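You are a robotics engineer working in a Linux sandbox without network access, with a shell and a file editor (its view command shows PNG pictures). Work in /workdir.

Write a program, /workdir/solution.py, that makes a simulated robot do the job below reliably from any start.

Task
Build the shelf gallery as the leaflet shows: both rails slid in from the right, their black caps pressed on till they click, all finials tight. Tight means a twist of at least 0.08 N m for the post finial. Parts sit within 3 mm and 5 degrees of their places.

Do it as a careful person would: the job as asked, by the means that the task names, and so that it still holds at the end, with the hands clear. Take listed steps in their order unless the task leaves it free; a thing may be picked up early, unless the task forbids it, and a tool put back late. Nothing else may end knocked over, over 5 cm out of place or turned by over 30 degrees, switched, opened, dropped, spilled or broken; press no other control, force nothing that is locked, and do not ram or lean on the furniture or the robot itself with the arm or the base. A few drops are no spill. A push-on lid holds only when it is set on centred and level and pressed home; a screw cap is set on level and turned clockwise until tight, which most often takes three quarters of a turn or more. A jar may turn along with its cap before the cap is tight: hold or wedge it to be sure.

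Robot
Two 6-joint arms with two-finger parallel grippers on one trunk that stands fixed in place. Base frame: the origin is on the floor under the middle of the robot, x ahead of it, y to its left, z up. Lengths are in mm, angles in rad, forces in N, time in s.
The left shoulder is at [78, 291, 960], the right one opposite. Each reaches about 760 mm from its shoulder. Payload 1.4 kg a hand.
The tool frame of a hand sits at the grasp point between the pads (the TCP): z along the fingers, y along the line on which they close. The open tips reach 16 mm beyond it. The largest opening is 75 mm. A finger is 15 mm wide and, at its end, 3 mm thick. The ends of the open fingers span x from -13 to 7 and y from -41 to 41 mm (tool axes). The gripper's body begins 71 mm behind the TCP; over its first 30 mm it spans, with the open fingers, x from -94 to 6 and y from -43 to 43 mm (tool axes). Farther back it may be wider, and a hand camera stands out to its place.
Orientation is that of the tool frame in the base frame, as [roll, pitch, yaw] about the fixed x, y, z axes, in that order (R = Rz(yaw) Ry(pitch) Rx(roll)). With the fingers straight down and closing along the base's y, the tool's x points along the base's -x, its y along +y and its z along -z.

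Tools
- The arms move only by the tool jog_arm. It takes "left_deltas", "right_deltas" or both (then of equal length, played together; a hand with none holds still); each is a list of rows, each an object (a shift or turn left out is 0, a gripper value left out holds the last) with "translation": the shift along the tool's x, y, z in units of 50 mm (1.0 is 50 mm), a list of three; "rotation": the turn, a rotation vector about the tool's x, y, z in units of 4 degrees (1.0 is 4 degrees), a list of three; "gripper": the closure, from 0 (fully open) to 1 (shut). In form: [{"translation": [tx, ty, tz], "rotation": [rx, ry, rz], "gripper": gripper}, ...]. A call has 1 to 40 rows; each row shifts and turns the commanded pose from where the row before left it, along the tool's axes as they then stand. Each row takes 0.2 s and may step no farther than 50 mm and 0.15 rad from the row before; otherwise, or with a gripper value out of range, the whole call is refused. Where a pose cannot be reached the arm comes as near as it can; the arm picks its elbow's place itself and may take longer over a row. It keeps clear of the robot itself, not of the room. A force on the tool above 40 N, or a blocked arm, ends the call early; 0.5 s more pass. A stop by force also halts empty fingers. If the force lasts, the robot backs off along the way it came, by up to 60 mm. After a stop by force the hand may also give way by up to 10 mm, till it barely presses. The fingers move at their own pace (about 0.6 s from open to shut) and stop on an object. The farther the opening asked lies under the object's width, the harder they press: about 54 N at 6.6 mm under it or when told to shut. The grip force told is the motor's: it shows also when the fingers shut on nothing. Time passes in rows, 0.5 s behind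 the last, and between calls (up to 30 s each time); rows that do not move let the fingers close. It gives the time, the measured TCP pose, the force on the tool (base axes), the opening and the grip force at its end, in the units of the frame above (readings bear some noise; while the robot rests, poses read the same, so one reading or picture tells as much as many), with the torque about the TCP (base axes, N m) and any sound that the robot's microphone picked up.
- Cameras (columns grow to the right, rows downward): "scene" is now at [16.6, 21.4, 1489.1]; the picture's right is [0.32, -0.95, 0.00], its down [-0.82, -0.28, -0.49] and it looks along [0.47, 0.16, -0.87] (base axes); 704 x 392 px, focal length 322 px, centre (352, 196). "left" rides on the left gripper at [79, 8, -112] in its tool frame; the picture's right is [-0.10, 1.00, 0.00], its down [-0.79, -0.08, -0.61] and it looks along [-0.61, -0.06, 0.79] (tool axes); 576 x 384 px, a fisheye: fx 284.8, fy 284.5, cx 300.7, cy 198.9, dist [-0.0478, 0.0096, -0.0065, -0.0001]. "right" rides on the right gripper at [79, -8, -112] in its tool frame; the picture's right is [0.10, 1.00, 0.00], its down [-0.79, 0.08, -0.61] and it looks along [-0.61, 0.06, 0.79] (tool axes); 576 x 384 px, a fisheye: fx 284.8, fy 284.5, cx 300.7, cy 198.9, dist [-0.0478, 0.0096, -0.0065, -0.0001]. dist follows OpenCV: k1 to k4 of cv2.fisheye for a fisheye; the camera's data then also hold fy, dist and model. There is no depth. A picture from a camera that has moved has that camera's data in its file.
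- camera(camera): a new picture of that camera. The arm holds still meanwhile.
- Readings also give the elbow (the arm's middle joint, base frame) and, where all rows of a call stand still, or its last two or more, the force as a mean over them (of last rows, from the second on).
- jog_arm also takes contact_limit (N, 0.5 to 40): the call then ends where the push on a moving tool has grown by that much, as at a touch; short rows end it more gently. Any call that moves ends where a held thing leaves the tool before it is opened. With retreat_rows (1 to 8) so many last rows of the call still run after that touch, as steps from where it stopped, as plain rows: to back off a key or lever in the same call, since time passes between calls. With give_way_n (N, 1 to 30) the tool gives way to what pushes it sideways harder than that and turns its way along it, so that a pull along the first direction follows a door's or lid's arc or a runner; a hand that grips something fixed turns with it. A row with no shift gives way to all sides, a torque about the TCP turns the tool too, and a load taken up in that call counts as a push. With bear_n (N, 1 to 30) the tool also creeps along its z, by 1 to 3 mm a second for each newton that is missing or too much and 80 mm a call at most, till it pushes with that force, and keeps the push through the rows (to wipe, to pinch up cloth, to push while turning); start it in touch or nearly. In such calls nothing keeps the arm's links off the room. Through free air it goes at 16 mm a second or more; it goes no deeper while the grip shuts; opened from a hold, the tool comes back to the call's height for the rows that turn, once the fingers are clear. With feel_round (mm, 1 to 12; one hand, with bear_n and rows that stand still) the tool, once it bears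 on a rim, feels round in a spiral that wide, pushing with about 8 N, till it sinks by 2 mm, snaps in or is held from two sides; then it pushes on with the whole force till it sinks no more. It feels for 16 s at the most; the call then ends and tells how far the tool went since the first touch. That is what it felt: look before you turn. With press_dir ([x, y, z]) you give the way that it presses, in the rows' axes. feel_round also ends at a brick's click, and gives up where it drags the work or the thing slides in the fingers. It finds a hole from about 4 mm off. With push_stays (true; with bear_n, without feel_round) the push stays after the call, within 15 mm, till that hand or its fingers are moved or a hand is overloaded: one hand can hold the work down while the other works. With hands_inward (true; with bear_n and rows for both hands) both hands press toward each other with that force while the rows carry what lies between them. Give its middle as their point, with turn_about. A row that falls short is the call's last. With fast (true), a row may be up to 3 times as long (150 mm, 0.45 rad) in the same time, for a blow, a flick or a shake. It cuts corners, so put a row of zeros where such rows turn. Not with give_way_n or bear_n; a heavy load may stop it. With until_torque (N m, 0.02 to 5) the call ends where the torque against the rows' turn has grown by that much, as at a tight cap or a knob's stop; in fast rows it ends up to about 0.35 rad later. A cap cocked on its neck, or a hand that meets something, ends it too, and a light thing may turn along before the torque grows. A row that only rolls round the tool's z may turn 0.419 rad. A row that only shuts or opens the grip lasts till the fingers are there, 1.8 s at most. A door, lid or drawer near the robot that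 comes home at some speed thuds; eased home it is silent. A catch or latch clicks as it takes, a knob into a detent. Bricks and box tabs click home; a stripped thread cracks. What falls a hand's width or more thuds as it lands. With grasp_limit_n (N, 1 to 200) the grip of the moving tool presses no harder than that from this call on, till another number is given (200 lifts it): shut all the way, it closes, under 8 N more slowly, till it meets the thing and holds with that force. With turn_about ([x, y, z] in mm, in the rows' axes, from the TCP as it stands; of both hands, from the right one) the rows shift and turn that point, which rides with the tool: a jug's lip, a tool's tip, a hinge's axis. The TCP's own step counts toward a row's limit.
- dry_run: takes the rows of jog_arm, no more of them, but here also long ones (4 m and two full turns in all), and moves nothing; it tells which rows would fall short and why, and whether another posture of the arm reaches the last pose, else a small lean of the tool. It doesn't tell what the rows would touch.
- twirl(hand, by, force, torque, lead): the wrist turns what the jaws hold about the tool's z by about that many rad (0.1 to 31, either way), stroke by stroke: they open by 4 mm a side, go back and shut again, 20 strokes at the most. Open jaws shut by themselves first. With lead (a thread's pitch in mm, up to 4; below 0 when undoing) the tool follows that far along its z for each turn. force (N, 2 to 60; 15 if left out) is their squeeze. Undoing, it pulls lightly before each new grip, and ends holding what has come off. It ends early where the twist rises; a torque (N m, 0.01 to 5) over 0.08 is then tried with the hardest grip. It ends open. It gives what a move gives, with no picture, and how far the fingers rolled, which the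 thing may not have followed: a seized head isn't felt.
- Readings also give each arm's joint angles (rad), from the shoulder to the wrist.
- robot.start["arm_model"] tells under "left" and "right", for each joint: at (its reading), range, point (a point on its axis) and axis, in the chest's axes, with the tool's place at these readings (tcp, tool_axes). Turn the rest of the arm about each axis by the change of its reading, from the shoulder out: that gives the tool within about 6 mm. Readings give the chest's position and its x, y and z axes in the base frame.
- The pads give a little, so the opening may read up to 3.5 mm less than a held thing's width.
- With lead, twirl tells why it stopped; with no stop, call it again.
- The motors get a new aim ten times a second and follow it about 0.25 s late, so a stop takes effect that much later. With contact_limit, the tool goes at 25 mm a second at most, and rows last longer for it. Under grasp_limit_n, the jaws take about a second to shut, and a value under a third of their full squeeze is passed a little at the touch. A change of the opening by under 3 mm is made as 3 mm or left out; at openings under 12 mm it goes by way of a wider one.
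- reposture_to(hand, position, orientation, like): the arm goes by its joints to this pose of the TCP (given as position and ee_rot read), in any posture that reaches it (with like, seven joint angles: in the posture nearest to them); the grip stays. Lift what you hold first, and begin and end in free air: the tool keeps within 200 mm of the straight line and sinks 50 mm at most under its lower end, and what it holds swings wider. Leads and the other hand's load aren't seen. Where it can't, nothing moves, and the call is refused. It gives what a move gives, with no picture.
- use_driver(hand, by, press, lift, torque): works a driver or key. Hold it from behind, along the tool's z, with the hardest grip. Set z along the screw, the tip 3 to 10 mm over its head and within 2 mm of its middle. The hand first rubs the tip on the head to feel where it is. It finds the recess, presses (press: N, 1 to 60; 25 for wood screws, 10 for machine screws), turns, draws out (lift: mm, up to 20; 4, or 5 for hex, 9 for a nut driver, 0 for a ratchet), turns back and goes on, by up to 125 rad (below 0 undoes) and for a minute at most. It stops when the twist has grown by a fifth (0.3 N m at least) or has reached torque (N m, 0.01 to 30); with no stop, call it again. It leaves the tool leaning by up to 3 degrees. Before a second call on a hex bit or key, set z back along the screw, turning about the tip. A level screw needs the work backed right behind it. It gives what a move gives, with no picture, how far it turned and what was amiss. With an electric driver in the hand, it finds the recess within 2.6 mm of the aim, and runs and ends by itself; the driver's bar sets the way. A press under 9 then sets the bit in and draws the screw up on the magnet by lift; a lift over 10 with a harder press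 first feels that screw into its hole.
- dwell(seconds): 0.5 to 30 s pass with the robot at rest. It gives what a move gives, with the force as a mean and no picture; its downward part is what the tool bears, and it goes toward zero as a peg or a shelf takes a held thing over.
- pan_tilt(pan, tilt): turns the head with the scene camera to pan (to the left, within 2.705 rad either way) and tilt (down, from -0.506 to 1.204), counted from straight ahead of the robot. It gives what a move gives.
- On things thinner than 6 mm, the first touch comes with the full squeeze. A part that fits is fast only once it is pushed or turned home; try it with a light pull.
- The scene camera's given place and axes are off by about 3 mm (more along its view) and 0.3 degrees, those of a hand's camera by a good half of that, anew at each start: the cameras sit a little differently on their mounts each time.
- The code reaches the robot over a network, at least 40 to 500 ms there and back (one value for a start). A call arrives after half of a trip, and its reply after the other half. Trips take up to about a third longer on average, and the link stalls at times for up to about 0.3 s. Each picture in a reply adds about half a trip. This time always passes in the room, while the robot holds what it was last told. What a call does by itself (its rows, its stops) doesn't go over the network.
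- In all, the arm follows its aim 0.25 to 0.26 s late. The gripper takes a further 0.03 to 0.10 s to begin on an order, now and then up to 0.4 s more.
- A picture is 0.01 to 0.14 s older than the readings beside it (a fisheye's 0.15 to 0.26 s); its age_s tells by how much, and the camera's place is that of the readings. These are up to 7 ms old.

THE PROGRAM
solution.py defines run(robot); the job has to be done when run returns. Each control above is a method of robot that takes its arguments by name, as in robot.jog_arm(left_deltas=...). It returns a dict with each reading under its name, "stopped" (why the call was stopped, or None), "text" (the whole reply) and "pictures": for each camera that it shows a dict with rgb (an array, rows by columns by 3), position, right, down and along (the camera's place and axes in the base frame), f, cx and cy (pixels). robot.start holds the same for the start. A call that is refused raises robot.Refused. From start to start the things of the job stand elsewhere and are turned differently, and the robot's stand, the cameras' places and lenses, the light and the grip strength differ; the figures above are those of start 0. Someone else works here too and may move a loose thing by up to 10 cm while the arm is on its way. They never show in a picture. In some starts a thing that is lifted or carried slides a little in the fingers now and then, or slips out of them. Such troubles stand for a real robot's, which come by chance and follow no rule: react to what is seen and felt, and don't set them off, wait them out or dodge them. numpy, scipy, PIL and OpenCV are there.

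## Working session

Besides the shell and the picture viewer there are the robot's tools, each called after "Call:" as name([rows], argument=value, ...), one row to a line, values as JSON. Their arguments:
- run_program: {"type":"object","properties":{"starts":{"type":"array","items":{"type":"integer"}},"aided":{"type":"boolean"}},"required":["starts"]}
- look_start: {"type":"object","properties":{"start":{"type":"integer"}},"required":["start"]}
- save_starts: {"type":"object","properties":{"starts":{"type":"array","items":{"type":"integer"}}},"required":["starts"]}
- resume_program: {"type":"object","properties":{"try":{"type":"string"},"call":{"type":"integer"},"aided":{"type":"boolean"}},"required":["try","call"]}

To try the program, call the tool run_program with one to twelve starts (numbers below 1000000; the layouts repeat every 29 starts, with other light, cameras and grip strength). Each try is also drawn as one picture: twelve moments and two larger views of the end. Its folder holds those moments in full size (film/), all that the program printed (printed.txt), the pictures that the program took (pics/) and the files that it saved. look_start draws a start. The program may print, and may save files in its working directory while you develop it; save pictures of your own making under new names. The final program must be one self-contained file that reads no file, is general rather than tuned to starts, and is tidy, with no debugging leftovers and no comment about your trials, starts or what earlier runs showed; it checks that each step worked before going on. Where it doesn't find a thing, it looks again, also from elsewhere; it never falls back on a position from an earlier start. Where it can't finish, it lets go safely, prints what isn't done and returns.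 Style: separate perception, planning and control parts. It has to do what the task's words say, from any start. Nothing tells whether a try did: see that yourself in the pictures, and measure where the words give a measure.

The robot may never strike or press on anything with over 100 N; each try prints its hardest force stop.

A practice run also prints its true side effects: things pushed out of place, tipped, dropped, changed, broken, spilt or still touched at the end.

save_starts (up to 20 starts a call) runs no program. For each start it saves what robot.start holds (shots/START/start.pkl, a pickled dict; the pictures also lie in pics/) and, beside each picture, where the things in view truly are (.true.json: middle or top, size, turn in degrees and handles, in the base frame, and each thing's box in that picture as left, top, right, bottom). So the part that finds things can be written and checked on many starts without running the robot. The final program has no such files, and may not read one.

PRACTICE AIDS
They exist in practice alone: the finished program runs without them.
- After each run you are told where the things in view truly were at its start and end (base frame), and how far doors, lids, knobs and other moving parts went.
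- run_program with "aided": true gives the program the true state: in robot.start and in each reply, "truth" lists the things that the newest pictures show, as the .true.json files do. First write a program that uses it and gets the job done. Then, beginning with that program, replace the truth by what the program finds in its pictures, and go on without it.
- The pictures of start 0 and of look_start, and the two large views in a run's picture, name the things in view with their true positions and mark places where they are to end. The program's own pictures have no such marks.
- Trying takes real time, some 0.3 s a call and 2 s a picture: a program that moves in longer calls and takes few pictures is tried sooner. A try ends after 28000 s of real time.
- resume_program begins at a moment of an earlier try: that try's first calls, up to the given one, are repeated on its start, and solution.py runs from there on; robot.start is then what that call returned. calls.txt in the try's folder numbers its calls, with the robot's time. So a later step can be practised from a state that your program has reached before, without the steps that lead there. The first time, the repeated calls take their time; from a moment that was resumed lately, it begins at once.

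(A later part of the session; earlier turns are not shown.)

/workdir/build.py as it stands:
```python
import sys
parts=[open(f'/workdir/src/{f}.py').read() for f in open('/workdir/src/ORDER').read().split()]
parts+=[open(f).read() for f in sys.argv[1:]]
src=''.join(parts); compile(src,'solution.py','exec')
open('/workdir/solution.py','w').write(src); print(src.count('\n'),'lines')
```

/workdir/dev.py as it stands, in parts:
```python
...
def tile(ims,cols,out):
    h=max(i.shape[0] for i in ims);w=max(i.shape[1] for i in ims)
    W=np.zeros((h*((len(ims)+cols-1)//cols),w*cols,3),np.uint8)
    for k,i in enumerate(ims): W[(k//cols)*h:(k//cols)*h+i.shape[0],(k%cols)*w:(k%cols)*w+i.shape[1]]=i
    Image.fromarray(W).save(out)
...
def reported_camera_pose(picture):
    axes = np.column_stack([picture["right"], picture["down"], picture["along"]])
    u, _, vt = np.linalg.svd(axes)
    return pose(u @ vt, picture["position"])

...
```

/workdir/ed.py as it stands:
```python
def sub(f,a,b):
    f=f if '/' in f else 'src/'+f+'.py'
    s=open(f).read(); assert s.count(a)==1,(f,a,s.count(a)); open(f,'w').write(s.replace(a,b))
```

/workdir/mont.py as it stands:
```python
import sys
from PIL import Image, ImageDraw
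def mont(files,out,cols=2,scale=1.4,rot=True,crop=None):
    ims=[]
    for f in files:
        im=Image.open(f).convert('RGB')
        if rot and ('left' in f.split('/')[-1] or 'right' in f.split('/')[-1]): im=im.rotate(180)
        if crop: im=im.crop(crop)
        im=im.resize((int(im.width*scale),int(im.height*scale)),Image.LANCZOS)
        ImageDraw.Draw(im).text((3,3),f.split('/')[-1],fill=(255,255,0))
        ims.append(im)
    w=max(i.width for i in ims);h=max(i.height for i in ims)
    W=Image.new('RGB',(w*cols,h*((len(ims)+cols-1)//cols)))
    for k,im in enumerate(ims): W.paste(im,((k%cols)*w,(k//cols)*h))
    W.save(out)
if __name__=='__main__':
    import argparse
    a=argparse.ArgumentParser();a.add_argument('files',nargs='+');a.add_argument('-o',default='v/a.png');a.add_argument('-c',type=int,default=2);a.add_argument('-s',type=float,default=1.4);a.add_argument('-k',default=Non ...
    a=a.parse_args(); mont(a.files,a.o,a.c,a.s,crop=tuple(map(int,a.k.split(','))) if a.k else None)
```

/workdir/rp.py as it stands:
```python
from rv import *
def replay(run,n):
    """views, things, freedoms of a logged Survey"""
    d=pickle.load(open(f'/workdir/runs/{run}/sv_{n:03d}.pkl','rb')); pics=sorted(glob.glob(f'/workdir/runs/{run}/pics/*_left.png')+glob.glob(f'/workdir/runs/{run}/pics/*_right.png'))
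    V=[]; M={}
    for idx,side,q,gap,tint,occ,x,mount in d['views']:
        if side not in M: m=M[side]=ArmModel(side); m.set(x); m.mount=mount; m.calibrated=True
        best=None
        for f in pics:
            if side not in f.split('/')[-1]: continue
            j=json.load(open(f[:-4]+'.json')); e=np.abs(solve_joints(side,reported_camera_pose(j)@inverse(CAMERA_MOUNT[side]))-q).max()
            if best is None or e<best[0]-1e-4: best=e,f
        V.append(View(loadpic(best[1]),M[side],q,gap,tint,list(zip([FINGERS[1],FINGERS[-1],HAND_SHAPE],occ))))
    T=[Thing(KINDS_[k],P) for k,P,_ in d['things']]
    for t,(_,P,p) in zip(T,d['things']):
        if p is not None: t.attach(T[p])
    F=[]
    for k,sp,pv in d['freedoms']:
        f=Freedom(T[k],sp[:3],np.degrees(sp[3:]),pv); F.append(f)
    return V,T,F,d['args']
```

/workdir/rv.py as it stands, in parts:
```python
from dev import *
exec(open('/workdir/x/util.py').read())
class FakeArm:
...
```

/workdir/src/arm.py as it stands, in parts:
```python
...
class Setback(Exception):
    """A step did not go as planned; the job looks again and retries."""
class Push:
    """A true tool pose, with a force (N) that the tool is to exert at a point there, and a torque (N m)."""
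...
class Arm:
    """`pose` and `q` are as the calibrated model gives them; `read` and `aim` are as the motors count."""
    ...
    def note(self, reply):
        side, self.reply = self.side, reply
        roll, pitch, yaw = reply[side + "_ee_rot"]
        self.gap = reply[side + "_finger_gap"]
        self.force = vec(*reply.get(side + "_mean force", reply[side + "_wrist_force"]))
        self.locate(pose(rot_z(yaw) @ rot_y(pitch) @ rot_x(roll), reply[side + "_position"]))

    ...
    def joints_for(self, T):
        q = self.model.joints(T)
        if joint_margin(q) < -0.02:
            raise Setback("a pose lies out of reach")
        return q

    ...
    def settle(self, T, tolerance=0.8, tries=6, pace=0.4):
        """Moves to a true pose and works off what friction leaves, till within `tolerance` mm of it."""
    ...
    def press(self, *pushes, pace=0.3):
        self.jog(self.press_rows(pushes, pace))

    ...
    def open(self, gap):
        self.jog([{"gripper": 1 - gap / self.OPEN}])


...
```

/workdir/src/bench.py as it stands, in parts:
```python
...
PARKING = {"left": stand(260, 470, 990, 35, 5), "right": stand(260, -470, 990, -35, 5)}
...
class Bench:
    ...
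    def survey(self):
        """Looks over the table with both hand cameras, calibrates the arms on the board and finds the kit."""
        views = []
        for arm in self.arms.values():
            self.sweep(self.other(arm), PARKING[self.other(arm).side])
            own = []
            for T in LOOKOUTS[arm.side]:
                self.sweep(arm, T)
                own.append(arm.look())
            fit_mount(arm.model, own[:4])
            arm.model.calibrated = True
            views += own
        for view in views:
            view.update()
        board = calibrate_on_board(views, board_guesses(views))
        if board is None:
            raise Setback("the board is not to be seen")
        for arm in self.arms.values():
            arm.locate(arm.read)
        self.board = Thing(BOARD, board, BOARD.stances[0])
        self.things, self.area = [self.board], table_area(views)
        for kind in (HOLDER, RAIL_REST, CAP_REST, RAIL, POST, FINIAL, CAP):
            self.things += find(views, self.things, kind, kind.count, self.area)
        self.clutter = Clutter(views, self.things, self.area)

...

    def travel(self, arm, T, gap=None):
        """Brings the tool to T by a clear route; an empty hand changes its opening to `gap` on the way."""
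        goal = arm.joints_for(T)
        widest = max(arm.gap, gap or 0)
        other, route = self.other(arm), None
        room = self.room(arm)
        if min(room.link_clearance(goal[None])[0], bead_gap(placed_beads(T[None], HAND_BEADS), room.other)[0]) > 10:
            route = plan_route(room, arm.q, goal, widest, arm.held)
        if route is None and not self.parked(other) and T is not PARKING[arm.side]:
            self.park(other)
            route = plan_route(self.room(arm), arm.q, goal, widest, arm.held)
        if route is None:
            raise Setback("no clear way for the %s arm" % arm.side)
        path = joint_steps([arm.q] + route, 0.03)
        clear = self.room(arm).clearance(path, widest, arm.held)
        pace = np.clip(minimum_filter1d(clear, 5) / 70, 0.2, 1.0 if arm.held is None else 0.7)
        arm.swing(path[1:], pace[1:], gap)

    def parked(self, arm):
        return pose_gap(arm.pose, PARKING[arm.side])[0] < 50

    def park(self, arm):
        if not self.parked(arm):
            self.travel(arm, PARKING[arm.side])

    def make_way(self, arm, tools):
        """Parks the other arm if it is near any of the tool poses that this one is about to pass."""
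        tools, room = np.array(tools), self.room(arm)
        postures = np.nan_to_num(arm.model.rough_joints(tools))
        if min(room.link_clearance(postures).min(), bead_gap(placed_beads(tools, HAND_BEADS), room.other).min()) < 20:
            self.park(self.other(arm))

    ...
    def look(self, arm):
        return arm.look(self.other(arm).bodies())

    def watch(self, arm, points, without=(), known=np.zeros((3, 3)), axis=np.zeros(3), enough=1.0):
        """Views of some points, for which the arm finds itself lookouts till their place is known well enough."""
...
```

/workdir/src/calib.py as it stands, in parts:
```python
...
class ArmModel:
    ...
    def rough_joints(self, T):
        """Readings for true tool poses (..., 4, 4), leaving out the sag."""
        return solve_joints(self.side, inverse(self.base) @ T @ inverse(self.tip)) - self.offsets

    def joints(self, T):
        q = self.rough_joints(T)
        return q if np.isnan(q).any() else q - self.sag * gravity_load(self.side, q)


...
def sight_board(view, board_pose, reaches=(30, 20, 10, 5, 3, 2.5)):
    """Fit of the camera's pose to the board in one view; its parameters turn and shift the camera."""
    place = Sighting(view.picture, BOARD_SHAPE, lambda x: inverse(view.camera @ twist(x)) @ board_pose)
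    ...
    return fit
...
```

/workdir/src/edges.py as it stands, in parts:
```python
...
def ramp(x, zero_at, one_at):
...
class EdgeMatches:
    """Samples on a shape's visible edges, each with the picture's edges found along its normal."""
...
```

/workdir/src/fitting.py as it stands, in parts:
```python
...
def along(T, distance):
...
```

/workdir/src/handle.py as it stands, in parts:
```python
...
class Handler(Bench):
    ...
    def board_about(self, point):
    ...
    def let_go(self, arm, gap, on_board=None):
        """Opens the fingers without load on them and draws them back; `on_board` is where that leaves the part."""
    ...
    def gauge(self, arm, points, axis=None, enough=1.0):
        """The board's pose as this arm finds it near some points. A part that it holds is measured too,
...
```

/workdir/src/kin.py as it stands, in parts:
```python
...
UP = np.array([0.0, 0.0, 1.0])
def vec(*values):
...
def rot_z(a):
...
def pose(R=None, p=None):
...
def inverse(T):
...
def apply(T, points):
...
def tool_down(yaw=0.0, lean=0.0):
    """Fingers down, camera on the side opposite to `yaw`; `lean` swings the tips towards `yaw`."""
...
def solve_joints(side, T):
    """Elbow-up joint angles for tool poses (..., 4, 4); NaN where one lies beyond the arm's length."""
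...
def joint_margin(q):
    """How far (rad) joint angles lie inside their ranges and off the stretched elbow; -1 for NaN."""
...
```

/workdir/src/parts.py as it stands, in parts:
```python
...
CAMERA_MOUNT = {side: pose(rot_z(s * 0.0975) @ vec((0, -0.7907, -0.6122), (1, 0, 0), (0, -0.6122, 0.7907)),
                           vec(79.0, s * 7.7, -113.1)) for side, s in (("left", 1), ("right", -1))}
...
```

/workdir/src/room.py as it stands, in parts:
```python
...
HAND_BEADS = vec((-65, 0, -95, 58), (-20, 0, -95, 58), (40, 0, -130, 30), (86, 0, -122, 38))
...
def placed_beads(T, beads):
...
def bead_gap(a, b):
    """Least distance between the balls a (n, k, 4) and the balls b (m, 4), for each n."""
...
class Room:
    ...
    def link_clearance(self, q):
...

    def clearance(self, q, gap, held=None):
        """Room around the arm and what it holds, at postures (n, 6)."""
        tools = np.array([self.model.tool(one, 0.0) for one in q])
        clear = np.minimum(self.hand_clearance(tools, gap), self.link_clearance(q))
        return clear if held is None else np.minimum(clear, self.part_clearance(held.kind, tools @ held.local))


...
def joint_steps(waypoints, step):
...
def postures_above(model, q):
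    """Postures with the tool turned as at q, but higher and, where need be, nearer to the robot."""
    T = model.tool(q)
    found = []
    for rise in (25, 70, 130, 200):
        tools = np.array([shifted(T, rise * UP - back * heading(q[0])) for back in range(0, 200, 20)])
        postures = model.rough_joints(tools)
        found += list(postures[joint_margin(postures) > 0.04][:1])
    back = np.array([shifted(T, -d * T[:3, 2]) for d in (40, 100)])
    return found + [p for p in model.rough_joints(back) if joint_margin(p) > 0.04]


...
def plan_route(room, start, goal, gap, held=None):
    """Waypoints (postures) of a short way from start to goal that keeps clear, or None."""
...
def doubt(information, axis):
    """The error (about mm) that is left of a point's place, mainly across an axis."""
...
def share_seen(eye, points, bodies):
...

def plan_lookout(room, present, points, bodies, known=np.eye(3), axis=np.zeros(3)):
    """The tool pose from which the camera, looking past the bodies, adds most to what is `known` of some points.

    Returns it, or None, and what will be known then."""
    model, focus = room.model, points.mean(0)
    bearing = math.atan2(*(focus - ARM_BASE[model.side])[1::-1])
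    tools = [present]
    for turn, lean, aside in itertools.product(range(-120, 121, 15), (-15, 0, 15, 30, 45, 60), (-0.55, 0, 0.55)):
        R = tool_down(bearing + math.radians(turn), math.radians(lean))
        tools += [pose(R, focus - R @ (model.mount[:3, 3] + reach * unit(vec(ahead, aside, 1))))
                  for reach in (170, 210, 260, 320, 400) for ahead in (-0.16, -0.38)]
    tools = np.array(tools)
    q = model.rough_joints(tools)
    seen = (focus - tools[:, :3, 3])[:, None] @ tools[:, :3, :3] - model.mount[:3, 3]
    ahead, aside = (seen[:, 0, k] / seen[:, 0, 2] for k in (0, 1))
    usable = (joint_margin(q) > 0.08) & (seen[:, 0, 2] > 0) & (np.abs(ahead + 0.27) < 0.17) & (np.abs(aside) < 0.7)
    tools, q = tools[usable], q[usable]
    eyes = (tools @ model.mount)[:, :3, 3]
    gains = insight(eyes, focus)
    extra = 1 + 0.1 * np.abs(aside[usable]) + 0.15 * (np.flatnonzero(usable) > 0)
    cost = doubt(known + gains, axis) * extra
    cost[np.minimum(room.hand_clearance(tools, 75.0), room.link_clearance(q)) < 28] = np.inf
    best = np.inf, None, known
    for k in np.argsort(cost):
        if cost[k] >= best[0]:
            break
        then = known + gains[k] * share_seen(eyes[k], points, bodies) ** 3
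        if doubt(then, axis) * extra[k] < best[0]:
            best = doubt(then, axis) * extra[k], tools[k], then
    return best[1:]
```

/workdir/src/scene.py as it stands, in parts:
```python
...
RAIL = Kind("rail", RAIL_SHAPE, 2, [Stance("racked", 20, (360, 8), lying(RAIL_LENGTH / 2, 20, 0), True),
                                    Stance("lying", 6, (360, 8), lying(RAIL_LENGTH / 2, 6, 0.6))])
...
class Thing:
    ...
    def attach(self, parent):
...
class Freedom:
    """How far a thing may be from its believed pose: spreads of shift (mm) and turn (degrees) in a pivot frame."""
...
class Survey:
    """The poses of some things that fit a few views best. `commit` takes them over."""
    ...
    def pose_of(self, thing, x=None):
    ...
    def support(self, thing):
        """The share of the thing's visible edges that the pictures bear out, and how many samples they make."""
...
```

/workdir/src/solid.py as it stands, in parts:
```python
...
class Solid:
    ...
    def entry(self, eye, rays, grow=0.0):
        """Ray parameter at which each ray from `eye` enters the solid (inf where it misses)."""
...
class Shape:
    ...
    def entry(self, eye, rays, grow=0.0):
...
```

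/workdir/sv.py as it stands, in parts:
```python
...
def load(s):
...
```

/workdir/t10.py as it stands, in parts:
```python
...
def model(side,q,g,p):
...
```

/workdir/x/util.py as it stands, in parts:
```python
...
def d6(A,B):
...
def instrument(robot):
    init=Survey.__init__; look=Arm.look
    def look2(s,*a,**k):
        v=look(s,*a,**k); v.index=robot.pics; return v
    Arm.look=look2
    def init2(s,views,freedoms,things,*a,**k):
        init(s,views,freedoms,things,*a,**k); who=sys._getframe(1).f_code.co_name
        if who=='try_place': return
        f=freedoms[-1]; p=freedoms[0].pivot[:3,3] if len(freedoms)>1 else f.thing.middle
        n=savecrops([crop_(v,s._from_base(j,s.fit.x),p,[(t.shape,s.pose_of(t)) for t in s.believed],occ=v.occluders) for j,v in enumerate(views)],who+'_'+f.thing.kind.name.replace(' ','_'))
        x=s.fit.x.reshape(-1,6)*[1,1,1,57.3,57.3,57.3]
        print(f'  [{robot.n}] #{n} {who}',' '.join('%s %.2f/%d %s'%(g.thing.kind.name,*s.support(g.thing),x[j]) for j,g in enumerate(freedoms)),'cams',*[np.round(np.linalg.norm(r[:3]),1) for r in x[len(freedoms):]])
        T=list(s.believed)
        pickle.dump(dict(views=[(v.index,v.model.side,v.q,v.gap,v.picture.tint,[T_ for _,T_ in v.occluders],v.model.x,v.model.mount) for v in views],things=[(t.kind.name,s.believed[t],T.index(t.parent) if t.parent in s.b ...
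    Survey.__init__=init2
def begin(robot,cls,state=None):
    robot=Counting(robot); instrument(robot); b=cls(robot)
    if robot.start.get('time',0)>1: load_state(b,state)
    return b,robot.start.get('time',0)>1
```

Call:
resume_program(try="runs/014_start27", call=144)

```text
start 27: the program ran to its end; ended at 634 s after 105 calls; force stops 0; side effects: gal rail1 is still touched; picture: runs/020_start27/film.png
truly, at the start (base frame, mm): oak shelf board middle [470.0, 150.0, 742.0], turned -90.0 degrees; gallery post middle [254.0, 548.0, 778.0], turned -153.0 degrees; gallery post middle [354.0, 579.0, 778.0], turned -107.0 degrees; gallery post middle [541.0, 419.0, 778.0], turned 9.0 degrees; gallery post middle [335.0, 222.0, 778.0], turned 175.0 degrees; gallery post middle [426.0, 397.0, 778.0], turned -100.0 degrees; gallery rail middle [266.0, 11.0, 750.0], turned 175.0 degrees; gallery rail middle [316.0, 7.0, 750.0], turned 175.0 degrees; post finial middle [504.0, -99.0, 740.0], turned -90.0 degrees; post finial middle [529.0, -228.0, 740.0], turned 109.0 degrees; post finial middle [451.0, -314.0, 740.0], turned 143.0 degrees; post finial middle [539.0, -156.0, 740.0], turned -172.0 degrees; post finial middle [583.0, -298.0, 740.0], turned -3.0 degrees; rail end cap middle [290.0, 476.0, 746.0], turned 142.0 degrees; rail end cap middle [330.0, 445.0, 746.0], turned 142.0 degrees; end cap rest middle [311.0, 460.0, 735.0], turned -128.0 degrees
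truly, at the end (base frame, mm): oak shelf board middle [470.0, 150.0, 742.0], turned -90.0 degrees; gallery post middle [425.0, 71.0, 785.0], turned 90.0 degrees; gallery post middle [425.0, 231.0, 785.0], turned -90.0 degrees; gallery post middle [425.0, 310.0, 785.0], turned 90.0 degrees; gallery post middle [425.0, -9.0, 785.0], turned 90.0 degrees; gallery post middle [425.0, 150.0, 785.0], turned -90.0 degrees; gallery rail middle [426.0, 156.0, 775.0], turned 180.0 degrees; gallery rail middle [425.0, -210.0, 811.0], turned -179.0 degrees; post finial middle [504.0, -99.0, 740.0], turned -90.0 degrees; post finial middle [529.0, -228.0, 740.0], turned 109.0 degrees; post finial middle [451.0, -314.0, 740.0], turned 143.0 degrees; post finial middle [539.0, -156.0, 740.0], turned -172.0 degrees; post finial middle [583.0, -298.0, 740.0], turned -3.0 degrees; rail end cap middle [426.0, 335.0, 775.0], turned 0.0 degrees; rail end cap middle [330.0, 444.0, 746.0], turned -39.0 degrees; rail rest middle [290.0, 6.0, 740.0], turned -95.0 degrees
  [146] #1 take rail 0.74/129 [ 1.2 -0.1 -0.1  0.2 -0.  -0.5] cams
   grip [ 0.5  1.7  2.1  0.2  0.  -0. ] gap 7.2
  [163] #2 gauge board 0.97/126 [ 0.1 -1.9 -0.7  0.1  0.3 -0.2] rail 0.72/234 [-1.6  0.2  0.4 -0.1 -0.1  0.2] cams 3.7 5.2
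   slide [-2.5  0.2  0.4  0.  -0.2 -0. ] lag -2.5 [-1.4 -0.8 -1.7]
   slide [-0.4  1.4 -0.2  0.2 -0.2 -0.3] lag -0.4 [-0.4 -1.  -1.4]
   slide [-1.2  1.1  1.1  0.1 -0.7 -0.4] lag -1.3 [-1.  -0.8 -1.6]
  [173] #3 gauge board 0.91/49 [ 1.2  0.1 -1.7  0.   0.1 -0.1] cams
   slide [ 3.1  1.4  2.2 -0.5 -0.   0.4] lag 0.2 [ 1.  -0.4 -1.2]
   slide [ 1.7  1.5  2.2 -0.5 -0.2  0.8] lag -0.5 [ 0.5 -1.3 -0.2]
   slide [-2.6  1.  -0.3 -0.3 -0.9  0.3] lag -1.7 [ 0.2 -0.6  0.1]
   slide [-3.3 -0.4 -2.  -0.1 -0.8 -0. ] lag -0.3 [ 0.  -1.3  1.1]
   home [-5.9 -0.3 -1.1 -0.2 -0.9 -0. ] lag -3.1 [-0.3 -3.   0.8]
  [185] #4 take cap 0.79/31 [ 0.3  0.1  0.4  0.  -0.   1.4] cams
   grip [ 0.1 -0.9 -0.1 -0.1 -0.1  0.1] gap 19.6
   grip [ 1.8 -0.1 -2.2 -0.1  0.5  0. ] gap 14.8
  [205] #5 gauge board 0.97/121 [ 0.9  1.7  0.2  0.3  0.3 -0.1] cap 0.86/16 [-0.3 -0.2 -1.   0.3 -0.   0.2] cams 1.8
  [208] #6 gauge board 0.98/115 [ 0.4  0.8 -0.7 -0.1  0.4 -0. ] cams
   backing [ 1.  -2.2 -0.1  0.4  0.4  0.6] [-0.1  0.9 -0.5] [ 0.2 -3.8  0.9]
   slipped on [-12.6   1.1  -1.5  -0.1  -0.7  -0.4] out 12.7 [0.6 1.6 0.9]
   felt on [-1.9  1.1  0.7 -0.5  1.   0. ] out 1.7 [-2.3  0.4  1.7]
   pressed 6 None 3.6 [-0.5 -1.2 -2.2  0.3  0.5  0.9]
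   pressed 11 None 5.0 [-1.5 -0.5 -4.4 -0.   0.6  0.9]
   [222] heard: snap
   pressed 14 snap 5.1 [-1.5  0.3 -5.4 -0.1  0.7  1.2]
  [234] #7 take rail 0.62/121 [-1.1  0.1  0.1 -0.  -0.  -0.6] cams
   grip [ 0.7  0.2  0.  -0.2 -0.2  0.1] gap 7.2
  [249] #8 gauge board 0.29/145 [-0.8  0.3 -2.1  0.2  0.2 -0.2] rail 0.54/132 [-0.   0.3 -2.6 -0.1 -0.7  0.3] cams 6.4 3.8
Traceback (most recent call last):
  File "solution.py", line 2136, in run
    b.fit_rail(rails[1],1)
    ~~~~~~~~~~^^^^^^^^^^^^
  File "solution.py", line 1969, in fit_rail
    frame = self.gauge(arm, apply(frame @ seat, [UP * (RAIL_HEAD - d) for d in (2, 14, 40)]), frame[:3, 0])
  File "solution.py", line 1888, in gauge
    raise Setback("the board is not where it was")
<run_path>.Setback: the board is not where it was
```

```bash
cd /workdir && python mont.py runs/020_start27/my_005* runs/020_start27/my_008* -o v/a.png -c 1 -s 1; cat > t34.py <<'E'
from rp import *
V,T,F,(a,k)=replay('020_start27',8)
s=Survey(V,F,T,*a,**k); print(s.fit.x.reshape(-1,6)*[1,1,1,57.3,57.3,57.3], s.support(F[0].thing), [(k,t.kind.name,round(su/max(e,1e-6),2),int(e)) for (k,t),su,e in zip(s.pairs,s.fit.support,s.fit.extent) if e>1])
print([t.pose[:3,3] for t in T if t.kind is RAIL], T[0].pose)
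ims=[]
for j,v in enumerate(V):
    im=np.clip(v.picture.rgb,0,255).astype('u1').copy()
    for t in s.moving:
        m=EdgeMatches(v.picture,t.shape,v.from_base@t.pose,[],2.5,3)
        for q in m.uv: cv2.circle(im,tuple(np.round(q*16).astype(int).tolist()),12,(0,255,255),-1,cv2.LINE_AA,4)
    ims.append(im[::-1,::-1])
tile(ims,2,'v/b.png')
E
python t34.py; python mont.py v/a.png v/b.png -o v/c.png -c 1 -s 1
```

```text
[[-0.8  0.3 -2.1  0.2  0.2 -0.2]
 [-0.   0.3 -2.6 -0.1 -0.7  0.3]
 [-1.2  6.  -1.8 -0.2  0.1 -0.3]
 [-1.1  1.9  3.1 -0.4 -0.4  0.1]] (np.float64(0.29078327229649276), np.float64(145.74380547169278)) [(0, 'board', np.float64(0.88), 12), (0, 'rail', np.float64(0.86), 46), (1, 'board', np.float64(0.95), 32), (1, 'rail', np.float64(0.37), 4), (1, 'rail', np.float64(0.64), 48), (1, 'post', np.float64(0.78), 65), (1, 'post', np.float64(0.69), 36), (2, 'board', np.float64(0.0), 100), (2, 'rail', np.float64(0.11), 29), (2, 'rail', np.float64(0.0), 37), (2, 'post', np.float64(0.15), 74), (2, 'post', np.float64(0.07), 23), (2, 'post', np.float64(0.15), 20), (2, 'post', np.float64(0.04), 65), (2, 'post', np.float64(0.0), 15), (2, 'cap', np.float64(0.48), 1)]
[array([417.3, -18.4, 775.4]), array([ 422.5, -386.7,  805.4])] [[  0.    1.    0.  459.7]
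 [ -1.    0.    0.  157.8]
 [  0.    0.    1.  730. ]
 [  0.    0.    0.    1. ]]
```

View /workdir/v/c.png

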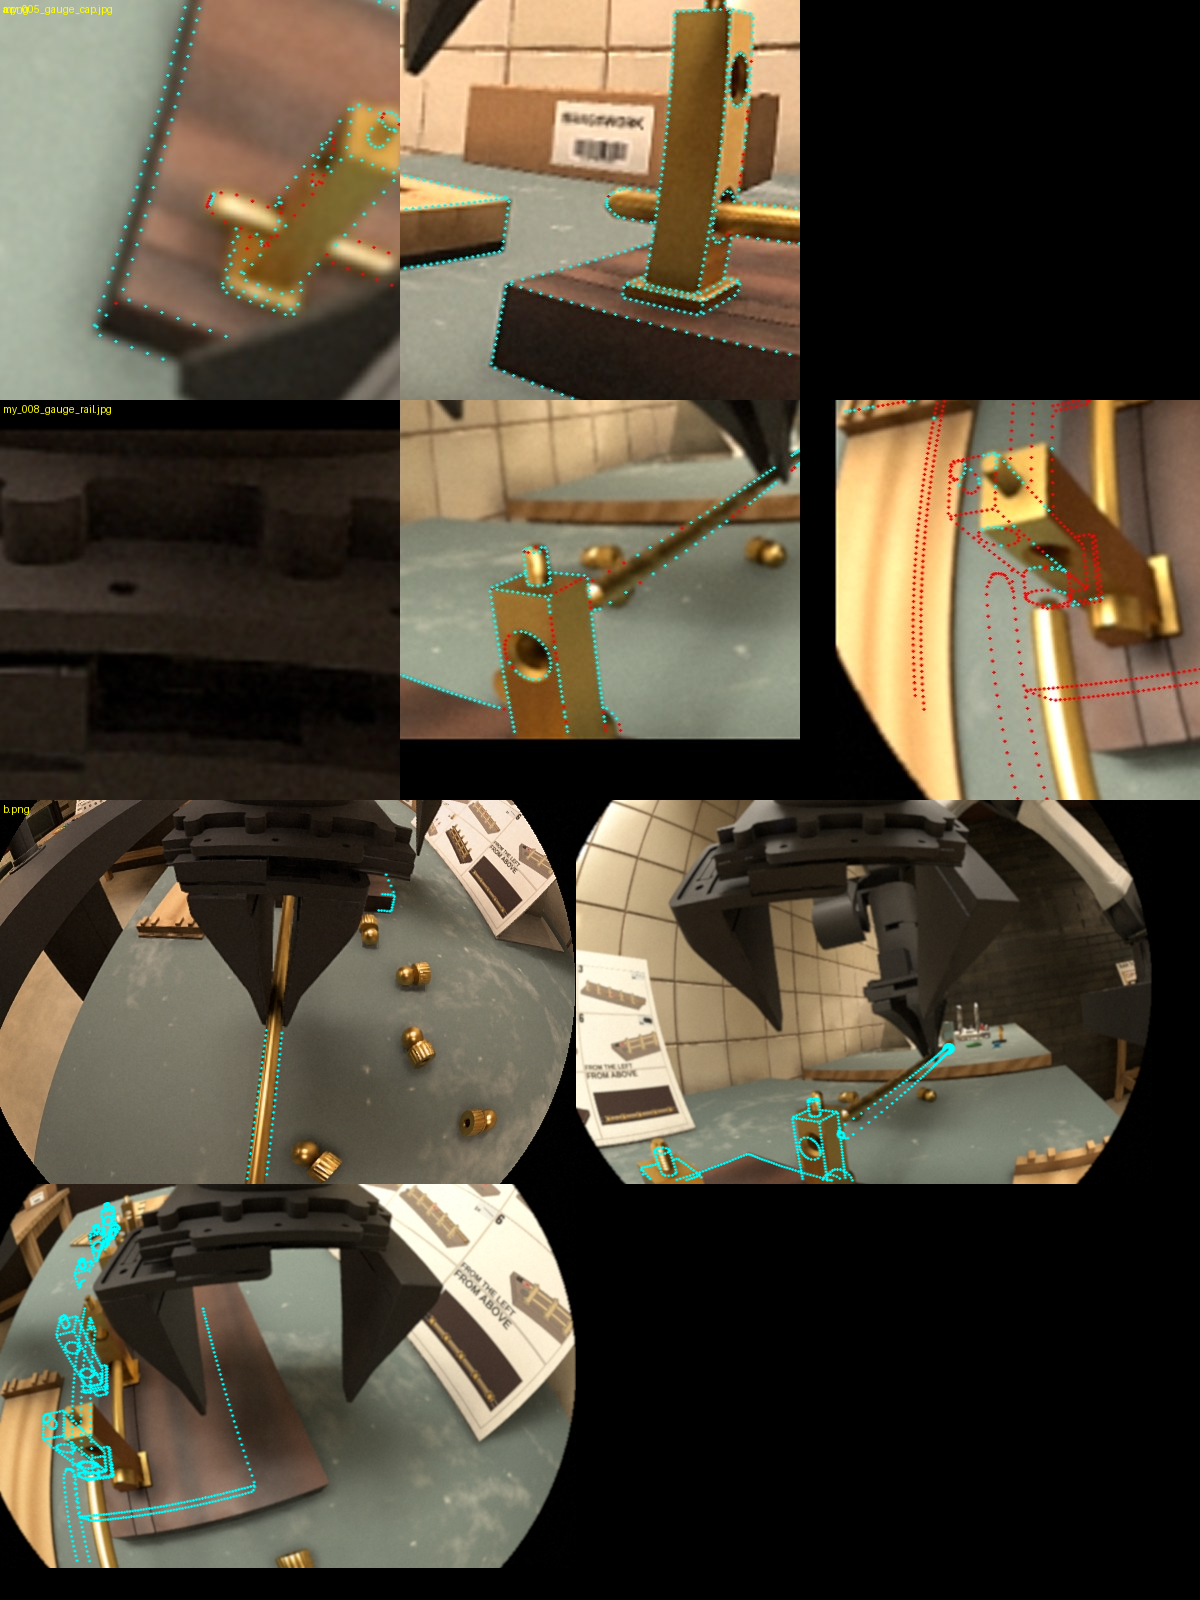

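```bash
cd /workdir && tail -9 runs/020_start27/calls.txt; ls runs/020_start27/pics | tail -8; cat > t35.py <<'E'
from rp import *
V,T,F,(a,k)=replay('020_start27',8)
for v in V: print(v.model.side,np.degrees(v.q))
for f in sorted(glob.glob('runs/020_start27/pics/*.json'))[-4:]:
    j=json.load(open(f)); sd='left' if 'left' in f else 'right'; print(f,j.get('age_s'),np.degrees(solve_joints(sd,reported_camera_pose(j)@inverse(CAMERA_MOUNT[sd]))))
v=V[2]; f=sight_board(v,T[0].pose,(60,40,30,20,10,5,3)); print(f.share,f.x*[1,1,1,57,57,57])
print(np.degrees(v.model.joints(T[0].pose@f.camera_on_board@inverse(v.model.mount))))
E
python t35.py
```

```text
241 608.5 s jog_arm
242 610.5 s jog_arm
243 611.9 s jog_arm
244 612.4 s camera
245 621.4 s jog_arm
246 621.9 s camera
247 631.5 s jog_arm
248 632.0 s camera
249 633.2 s camera
287_right.json
287_right.png
289_left.json
289_left.png
292_left.json
292_left.png
293_right.json
293_right.png
right [ 13.9  37.7  92.7  56.7  -1.9 -74.1]
left [-40.   15.1 131.4 -32.9  18.    9.8]
left [ -29.8   66.4   32.6   65.1    2.3 -105.5]
runs/020_start27/pics/287_right.json 0.199 [ 13.9  37.4  92.7  56.8  -1.8 -74.2]
runs/020_start27/pics/289_left.json 0.187 [-39.9  15.1 131.5 -33.   18.    9.8]
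runs/020_start27/pics/292_left.json 0.187 [ -29.9   67.    34.6   65.8    2.2 -105.5]
runs/020_start27/pics/293_right.json 0.198 [ 13.9  37.6  92.7  56.6  -1.9 -74.1]
0.46498950268986583 [ 67.5 -19.7  22.   -2.1  -5.9  -2.2]
[ -31.9   46.6   78.8   33.2   -1.4 -105.5]
```

```bash
cd /workdir && python - <<'E'
from ed import sub
sub('room','''def plan_lookout(room, present, points, bodies, known=np.eye(3), axis=np.zeros(3)):
    """The tool pose from which the camera, looking past the bodies, adds most to what is `known` of some points.

    Returns it, or None, and what will be known then."""''','''def plan_lookouts(room, present, points, bodies, known, axis):
    """Tool poses from which the camera, looking past the bodies, adds most to what is `known` of some points.

    Returns the best few, each with what will be known then."""''')
s=open('src/room.py').read(); i=s.index('    best = np.inf, None, known')
s=s[:i]+'''    found = []
    for k in np.argsort(cost)[:min(np.isfinite(cost).sum(), 120)]:
        then = known + gains[k] * share_seen(eyes[k], points, bodies) ** 3
        found.append((doubt(then, axis) * extra[k], tools[k], then))
    return [entry[1:] for entry in sorted(found, key=lambda entry: entry[0])[:6]]
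'''
s=s.replace("extra = 1 + 0.1 * np.abs(aside[usable]) + 0.15 * (np.flatnonzero(usable) > 0)","extra = 1 + 0.2 * np.abs(aside[usable]) + 0.15 * (np.flatnonzero(usable) > 0) + 0.3 * ramp(joint_margin(q), 0.35, 0.1)")
open('src/room.py','w').write(s)
s=open('src/bench.py').read(); i=s.index('    def travel('); j=s.index('    def parked(')
s=s[:i]+'''    def try_travel(self, arm, T, gap=None):
        """Brings the tool to T if there is a clear route; an empty hand changes its opening to `gap` on the way."""
        goal, widest, room = arm.joints_for(T), max(arm.gap, gap or 0), self.room(arm)
        route = plan_route(room, arm.q, goal, widest, arm.held) if room.other_clearance(T[None])[0] > 10 else None
        if route is not None:
            path = joint_steps([arm.q] + route, 0.03)
            clear = minimum_filter1d(room.clearance(path, widest, arm.held), 5)
            arm.swing(path[1:], np.clip(clear / 70, 0.2, 1.0 if arm.held is None else 0.7)[1:], gap)
        return route is not None

    def travel(self, arm, T, gap=None):
        """Brings the tool to T; an idle arm that is in the way is parked first."""
        other = self.other(arm)
        if not self.try_travel(arm, T, gap):
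            if other.held is None and not self.parked(other):
                self.try_travel(other, PARKING[other.side])
            if not self.try_travel(arm, T, gap):
                raise Setback("no clear way for the %s arm" % arm.side)

'''+s[j:]
i=s.index('        tools, room = np.array(tools), self.room(arm)'); j=s.index('            self.park(self.other(arm))')
s=s[:i]+'''        if self.room(arm).other_clearance(np.array(tools)).min() < 20:
'''+s[j:]
i=s.index('        views = []\n        while')
s=s[:i]+'''        views = []
        while len(views) < 2 and doubt(known, axis) > enough:
            for T, then in plan_lookouts(self.room(arm), arm.pose, points, bodies, known, axis):
                if doubt(then, axis) < 0.8 * doubt(known, axis) and self.try_travel(arm, T, arm.OPEN):
                    views.append(self.look(arm))
                    known = then
                    break
            else:
                break
        return views
'''
open('src/bench.py','w').write(s)
sub('room','''    def clearance(self''','''    def other_clearance(self, tools):
        """Room between the other arm and this one, at tool poses (n, 4, 4)."""
        postures = np.nan_to_num(self.model.rough_joints(tools))
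        return np.minimum(self.link_clearance(postures), bead_gap(placed_beads(tools, HAND_BEADS), self.other))

    def clearance(self''')
sub('x/util.py','''    Survey.__init__=init2
''','''    Survey.__init__=init2
    swing=Arm.swing
    def swing2(s,P,*a,**k):
        swing(s,P,*a,**k); e=np.degrees(s.q-P[-1])
        if np.abs(e).max()>2.5: print(f'  [{robot.n}] OFF',s.side,e,'goal',np.degrees(P[-1]),s.force,s.reply['text'][:300])
    Arm.swing=swing2
''')
E
python build.py x/util.py x/e7.py && python -c "import solution"
```

```text
2157 lines
```

Call:
resume_program(try="runs/014_start27", call=144)

```text
start 27: the program ran to its end; ended at 819 s after 200 calls; force stops 0; side effects: gal finial2 is still touched; picture: runs/021_start27/film.png
truly, at the start (base frame, mm): oak shelf board middle [470.0, 150.0, 742.0], turned -90.0 degrees; gallery post middle [254.0, 548.0, 778.0], turned -153.0 degrees; gallery post middle [354.0, 579.0, 778.0], turned -107.0 degrees; gallery post middle [541.0, 419.0, 778.0], turned 9.0 degrees; gallery post middle [335.0, 222.0, 778.0], turned 175.0 degrees; gallery post middle [426.0, 397.0, 778.0], turned -100.0 degrees; gallery rail middle [266.0, 11.0, 750.0], turned 175.0 degrees; gallery rail middle [316.0, 7.0, 750.0], turned 175.0 degrees; post finial middle [504.0, -99.0, 740.0], turned -90.0 degrees; post finial middle [529.0, -228.0, 740.0], turned 109.0 degrees; post finial middle [451.0, -314.0, 740.0], turned 143.0 degrees; post finial middle [539.0, -156.0, 740.0], turned -172.0 degrees; post finial middle [583.0, -298.0, 740.0], turned -3.0 degrees; rail end cap middle [290.0, 476.0, 746.0], turned 142.0 degrees; rail end cap middle [330.0, 445.0, 746.0], turned 142.0 degrees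; end cap rest middle [311.0, 460.0, 735.0], turned -128.0 degrees
truly, at the end (base frame, mm): oak shelf board middle [470.0, 151.0, 742.0], turned -90.0 degrees; gallery post middle [425.0, 71.0, 785.0], turned 90.0 degrees; gallery post middle [425.0, 231.0, 785.0], turned -89.0 degrees; gallery post middle [425.0, 310.0, 785.0], turned 90.0 degrees; gallery post middle [425.0, -9.0, 785.0], turned 90.0 degrees; gallery post middle [425.0, 150.0, 785.0], turned -90.0 degrees; gallery rail middle [425.0, 156.0, 775.0], turned -180.0 degrees; gallery rail middle [425.0, 156.0, 807.0], turned 180.0 degrees; post finial middle [504.0, -99.0, 740.0], turned -90.0 degrees; post finial middle [425.0, -9.0, 846.0], turned -69.0 degrees; post finial middle [539.0, -156.0, 740.0], turned -172.0 degrees; post finial middle [583.0, -298.0, 740.0], turned -3.0 degrees; rail end cap middle [425.0, 335.0, 775.0], turned 0.0 degrees; rail end cap middle [425.0, 335.0, 807.0], turned 0.0 degrees; rail rest middle [290.0, 6.0, 740.0], turned -95.0 degrees; leaflet middle [788.0, 134.0, 863.0], turned -90.0 degrees
  [209] #6 gauge board 0.97/115 [ 2.2  0.2 -0.6 -0.1  0.5  0. ] cams
   backing [ 2.9 -1.   1.2  0.3  0.7 -0.1] [-0.1  0.9 -0.5] [-0.5 -2.7  0.6]
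   slipped on [-5.5  0.5 -1.1 -0.1 -0.   0.5] out 5.7 [-1.4 -0.6 -0.2]
   pressed 6 None 4.6 [ 2.4 -0.2 -1.  -0.   1.  -0.2]
   pressed 11 None 6.3 [ 0.7  0.5 -3.3 -0.1  0.8  0.1]
   [223] heard: snap
   pressed 14 snap 5.9 [ 0.   0.5 -4.2 -0.2  1.   0.4]
  [235] #7 take rail 0.62/121 [-2.   0.1  0.2 -0.1 -0.  -0.3] cams
   grip [ 1.6 -0.1  0.5 -0.2  0.   0.2] gap 7.2
  [251] #8 gauge board 0.70/143 [-0.7  0.1 -0.9  0.1  0.2 -0. ] rail 0.79/121 [ 0.1  0.4 -3.3 -0.1 -0.6  0.1] cams 5.2 3.1
   slide [-2.7 -1.2 -0.1  0.2 -0.  -0.3] lag -2.7 [-0.4 -0.4 -1. ]
   slide [-1.   0.4  0.1  0.2 -0.2 -0.3] lag -1.1 [-0.5 -0.4 -1.2]
   slide [-1.8 -0.1  1.6  0.1 -0.1 -0.5] lag -1.8 [-2.6 -1.8 -2.2]
   slide [-2.  -0.9  0.   0.1 -0.2 -0.5] lag -1.9 [-1.6 -1.3 -1.8]
  [263] #9 gauge board 0.87/66 [ 1.9  2.7 -3.   0.4  0.1  0.2] cams
   slide [-2.5 -0.9 -0.3  0.1 -0.5  0.1] lag -0.9 [ 0.8 -0.9  0.4]
   slide [-6.2 -0.8 -1.3  0.4 -0.9 -0.5] lag -1.7 [-0.1 -0.2 -0.1]
   slide [-6.  -1.  -2.9  0.4 -1.1 -0.4] lag 1.8 [-0.5 -1.1  0.5]
   home [-10.1   0.6   0.3  -0.2  -1.4  -1. ] lag -5.2 [ 0.3 -3.5  0.6]
  [276] #10 take cap 0.92/28 [ 1.1  0.4  0.2  0.  -0.   0.3] cams
   grip [ 1.3 -0.   0.6  0.   0.   0. ] gap 19.4
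   grip [ 1.8 -0.2 -1.6  0.3  0.3 -0.1] gap 14.8
  [293] #11 gauge board 0.78/103 [-1.8 -2.   1.7  0.  -0.1 -0. ] cap 0.83/20 [ 1.1 -0.1 -1.1  0.2 -0.4 -0.2] cams 2.6
  [295] #12 gauge board 0.90/113 [ 1.2  0.3 -3.3 -0.1  0.5  0.1] cams
   backing [-5.   4.9  3.  -0.9 -1.1 -0.3] [ 0.1  0.9 -0.3] [ 0.1 -2.3  0.4]
   slipped on [-5.7  0.8 -2.4 -0.3  0.2  0.1] out 6.1 [-0.3  0.1 -0.9]
   pressed 6 None 7.6 [-3.5  3.1  0.7 -0.7 -1.  -0.3]
   pressed 11 None 9.0 [-2.4  1.8 -1.5 -0.2 -1.1  0.1]
   [308] heard: snap
   pressed 14 snap 9.3 [-1.8  0.8 -2.8 -0.1 -1.   0.2]
checkpoint s4.pkl call 317
  [320] #13 take finial 0.83/41 [-1.   0.   0.1  0.   0.  -1.3] cams
   grip [-0.9 -0.6  0.3  0.   0.   0.1] gap 20.0
  [335] #14 gauge board 0.85/233 [ 2.1  1.5 -0.9 -0.   0.6  0.2] finial 0.72/59 [ 1.7 -0.   1.1 -0.1  0.1 -0.3] cams 5.3
tool [[-0.1  1.  -0.3]
 [ 0.3  0.3  0.9]
 [ 1.  -0.  -0.3]]
checkpoint s5.pkl call 340
7 0.5 [ 0.8 -0.6 10.8 -0.5 -0.1  0. ] [-0.3  0.6  0. ]
4 1 [ 0.1  0.2  6.  -0.4  0.3 -0.2] [-1.  -0.4  1. ]
2 2 [-0.4 -0.4  6.6 -0.5  0.2 -0. ] [-1.4 -0.8  2.6]
2 4 [-0.2 -0.8  7.4 -0.7 -0.2  0. ] [-0.7 -0.3  4.6]
```

```bash
cd /workdir
python - <<'E'
from ed import sub
sub('parts','(38.4, 71.2)','(38.2, 70.5)')
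E
cat > x/e8.py <<'E'

def run(robot):
    b,resumed=begin(robot,Fitter,'/workdir/runs/021_start27/s5.pkl'); board=b.board; robot=b.robot
    try:
        arm=b.arms['right']; f=arm.held; seat=pickle.load(open('/workdir/runs/021_start27/seat.pkl','rb')); S=board.pose@seat
        tool=lambda h,a=0: S@pose(rot_z(a),UP*h)@inverse(f.local)
        tq=lambda a: np.array(a.reply[a.side+'_torque'])*100
        def height():
            o=b.other(arm); pts=apply(S,[UP*h for h in (2,10,20)])
            V=b.watch(o,pts,[f],np.diag([9.,9,0]),vec(1,0,0),.5)
            par=f.parent; f.attach(None)
            s=Survey(V or [b.look(o)],[b.board_about(pts[0]),Freedom(f,(2,2,4),(4,4,1))],b.things,(12,6,3.5,2.5)); print('   height',d6(s.pose_of(board)@seat,s.pose_of(f))); f.attach(par)
        arm.press(Push(tool(5),-2*UP,apply(S,UP*8)),pace=.15); print(d6(S,f.pose),arm.force,tq(arm))
        height()
        for a in (-15,-30,-45,-60):
            a=math.radians(a)
            if joint_margin(arm.model.joints(tool(5,a)))<0.03: print('limit'); break
            arm.press(Push(tool(5,a),-2*UP,apply(S,UP*8)),pace=.4); print(d6(S,f.pose),arm.force,tq(arm))
        height()
        b.let_go(arm,40,along(seat,5.5)); height()
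        def vert(h,yaw): return pose(tool_down(math.radians(yaw),0),apply(S,UP*(h+4.5+16)))
        yaw=40
        b.travel(arm,vert(40,yaw),40); fr=b.gauge(arm,apply(S,[UP*10])); S=fr@seat
        arm.settle(vert(25,yaw),1.5,2); arm.settle(vert(4,yaw),0.8,5,pace=.25); print(np.degrees(arm.q))
        for k in range(5):
            r=robot.twirl(hand='right',by=6.28,force=12,lead=1.0)
            arm.aim=None; arm.note(r); print(r['text'].split('\n')[:2],[l for l in r['text'].split('\n') if 'roll' in l], arm.pose[:3,3]-S[:3,3],tq(arm))
            height()
            if k==0: print(r['text'])
    except Exception: traceback.print_exc(file=sys.stdout)
E
python build.py x/util.py x/e8.py && python -c "import solution"
```

```text
2161 lines
```

Call:
resume_program(try="runs/021_start27", call=340)

```text
start 27: the program ran to its end; ended at 843 s after 17 calls; force stops 0; side effects: none; picture: runs/022_start27/film.png
truly, at the start (base frame, mm): oak shelf board middle [470.0, 150.0, 742.0], turned -90.0 degrees; gallery post middle [254.0, 548.0, 778.0], turned -153.0 degrees; gallery post middle [354.0, 579.0, 778.0], turned -107.0 degrees; gallery post middle [541.0, 419.0, 778.0], turned 9.0 degrees; gallery post middle [335.0, 222.0, 778.0], turned 175.0 degrees; gallery post middle [426.0, 397.0, 778.0], turned -100.0 degrees; gallery rail middle [266.0, 11.0, 750.0], turned 175.0 degrees; gallery rail middle [316.0, 7.0, 750.0], turned 175.0 degrees; post finial middle [504.0, -99.0, 740.0], turned -90.0 degrees; post finial middle [529.0, -228.0, 740.0], turned 109.0 degrees; post finial middle [451.0, -314.0, 740.0], turned 143.0 degrees; post finial middle [539.0, -156.0, 740.0], turned -172.0 degrees; post finial middle [583.0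, -298.0, 740.0], turned -3.0 degrees; rail end cap middle [290.0, 476.0, 746.0], turned 142.0 degrees; rail end cap middle [330.0, 445.0, 746.0], turned 142.0 degrees; end cap rest middle [311.0, 460.0, 735.0], turned -128.0 degrees
truly, at the end (base frame, mm): oak shelf board middle [470.0, 151.0, 742.0], turned -90.0 degrees; gallery post middle [425.0, 71.0, 785.0], turned 90.0 degrees; gallery post middle [425.0, 231.0, 785.0], turned -89.0 degrees; gallery post middle [425.0, 310.0, 785.0], turned 90.0 degrees; gallery post middle [425.0, -9.0, 785.0], turned 90.0 degrees; gallery post middle [425.0, 150.0, 785.0], turned -90.0 degrees; gallery rail middle [425.0, 156.0, 775.0], turned -180.0 degrees; gallery rail middle [425.0, 156.0, 807.0], turned -180.0 degrees; post finial middle [504.0, -99.0, 740.0], turned -90.0 degrees; post finial middle [529.0, -228.0, 740.0], turned 109.0 degrees; post finial middle [425.0, -9.0, 846.0], turned -70.0 degrees; post finial middle [539.0, -156.0, 740.0], turned -172.0 degrees; rail rest middle [290.0, 6.0, 740.0], turned -95.0 degrees; leaflet middle [788.0, 134.0, 863.0], turned -90.0 degrees
[ 0.  -0.1  6.6 -0.4  0.6 -0.1] [ 0.1 -0.3  0.7] [2. 0. 2.]
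  [346] #1 height board 0.99/69 [-2.2  3.2  3.8 -0.1 -0.2  0.1] finial 0.69/79 [-1.   3.4  3.9 -0.4  3.4 -0.1] cams 0.8
   height [-0.  -0.3  6.7  3.1 -0.4 -0.3]
limit
  [350] #2 height board 0.99/58 [-2.8  2.   3.7 -0.1 -0.2  0.1] finial 0.68/79 [-1.8  2.2  3.8 -0.   3.4 -0.1] cams 0.3
   height [ 0.1 -0.3  6.6  3.  -0.7 -0.2]
  [357] #3 height board 0.99/37 [-3.9  2.1  4.  -0.  -0.2  0.2] finial 0.77/87 [-3.6  1.9  4.9  0.6  1.7  0. ] cams 0.1
   height [ 0.   0.1  6.4  1.6 -1.2 -0.2]
Traceback (most recent call last):
  File "solution.py", line 2154, in run
    b.travel(arm,vert(40,yaw),40); fr=b.gauge(arm,apply(S,[UP*10])); S=fr@seat
    ~~~~~~~~^^^^^^^^^^^^^^^^^^^^^
  File "solution.py", line 1735, in travel
    if not self.try_travel(arm, T, gap):
           ~~~~~~~~~~~~~~~^^^^^^^^^^^^^
  File "solution.py", line 1724, in try_travel
    goal, widest, room = arm.joints_for(T), max(arm.gap, gap or 0), self.room(arm)
                         ~~~~~~~~~~~~~~^^^
  File "solution.py", line 1549, in joints_for
    raise Setback("a pose lies out of reach")
<run_path>.Setback: a pose lies out of reach
```

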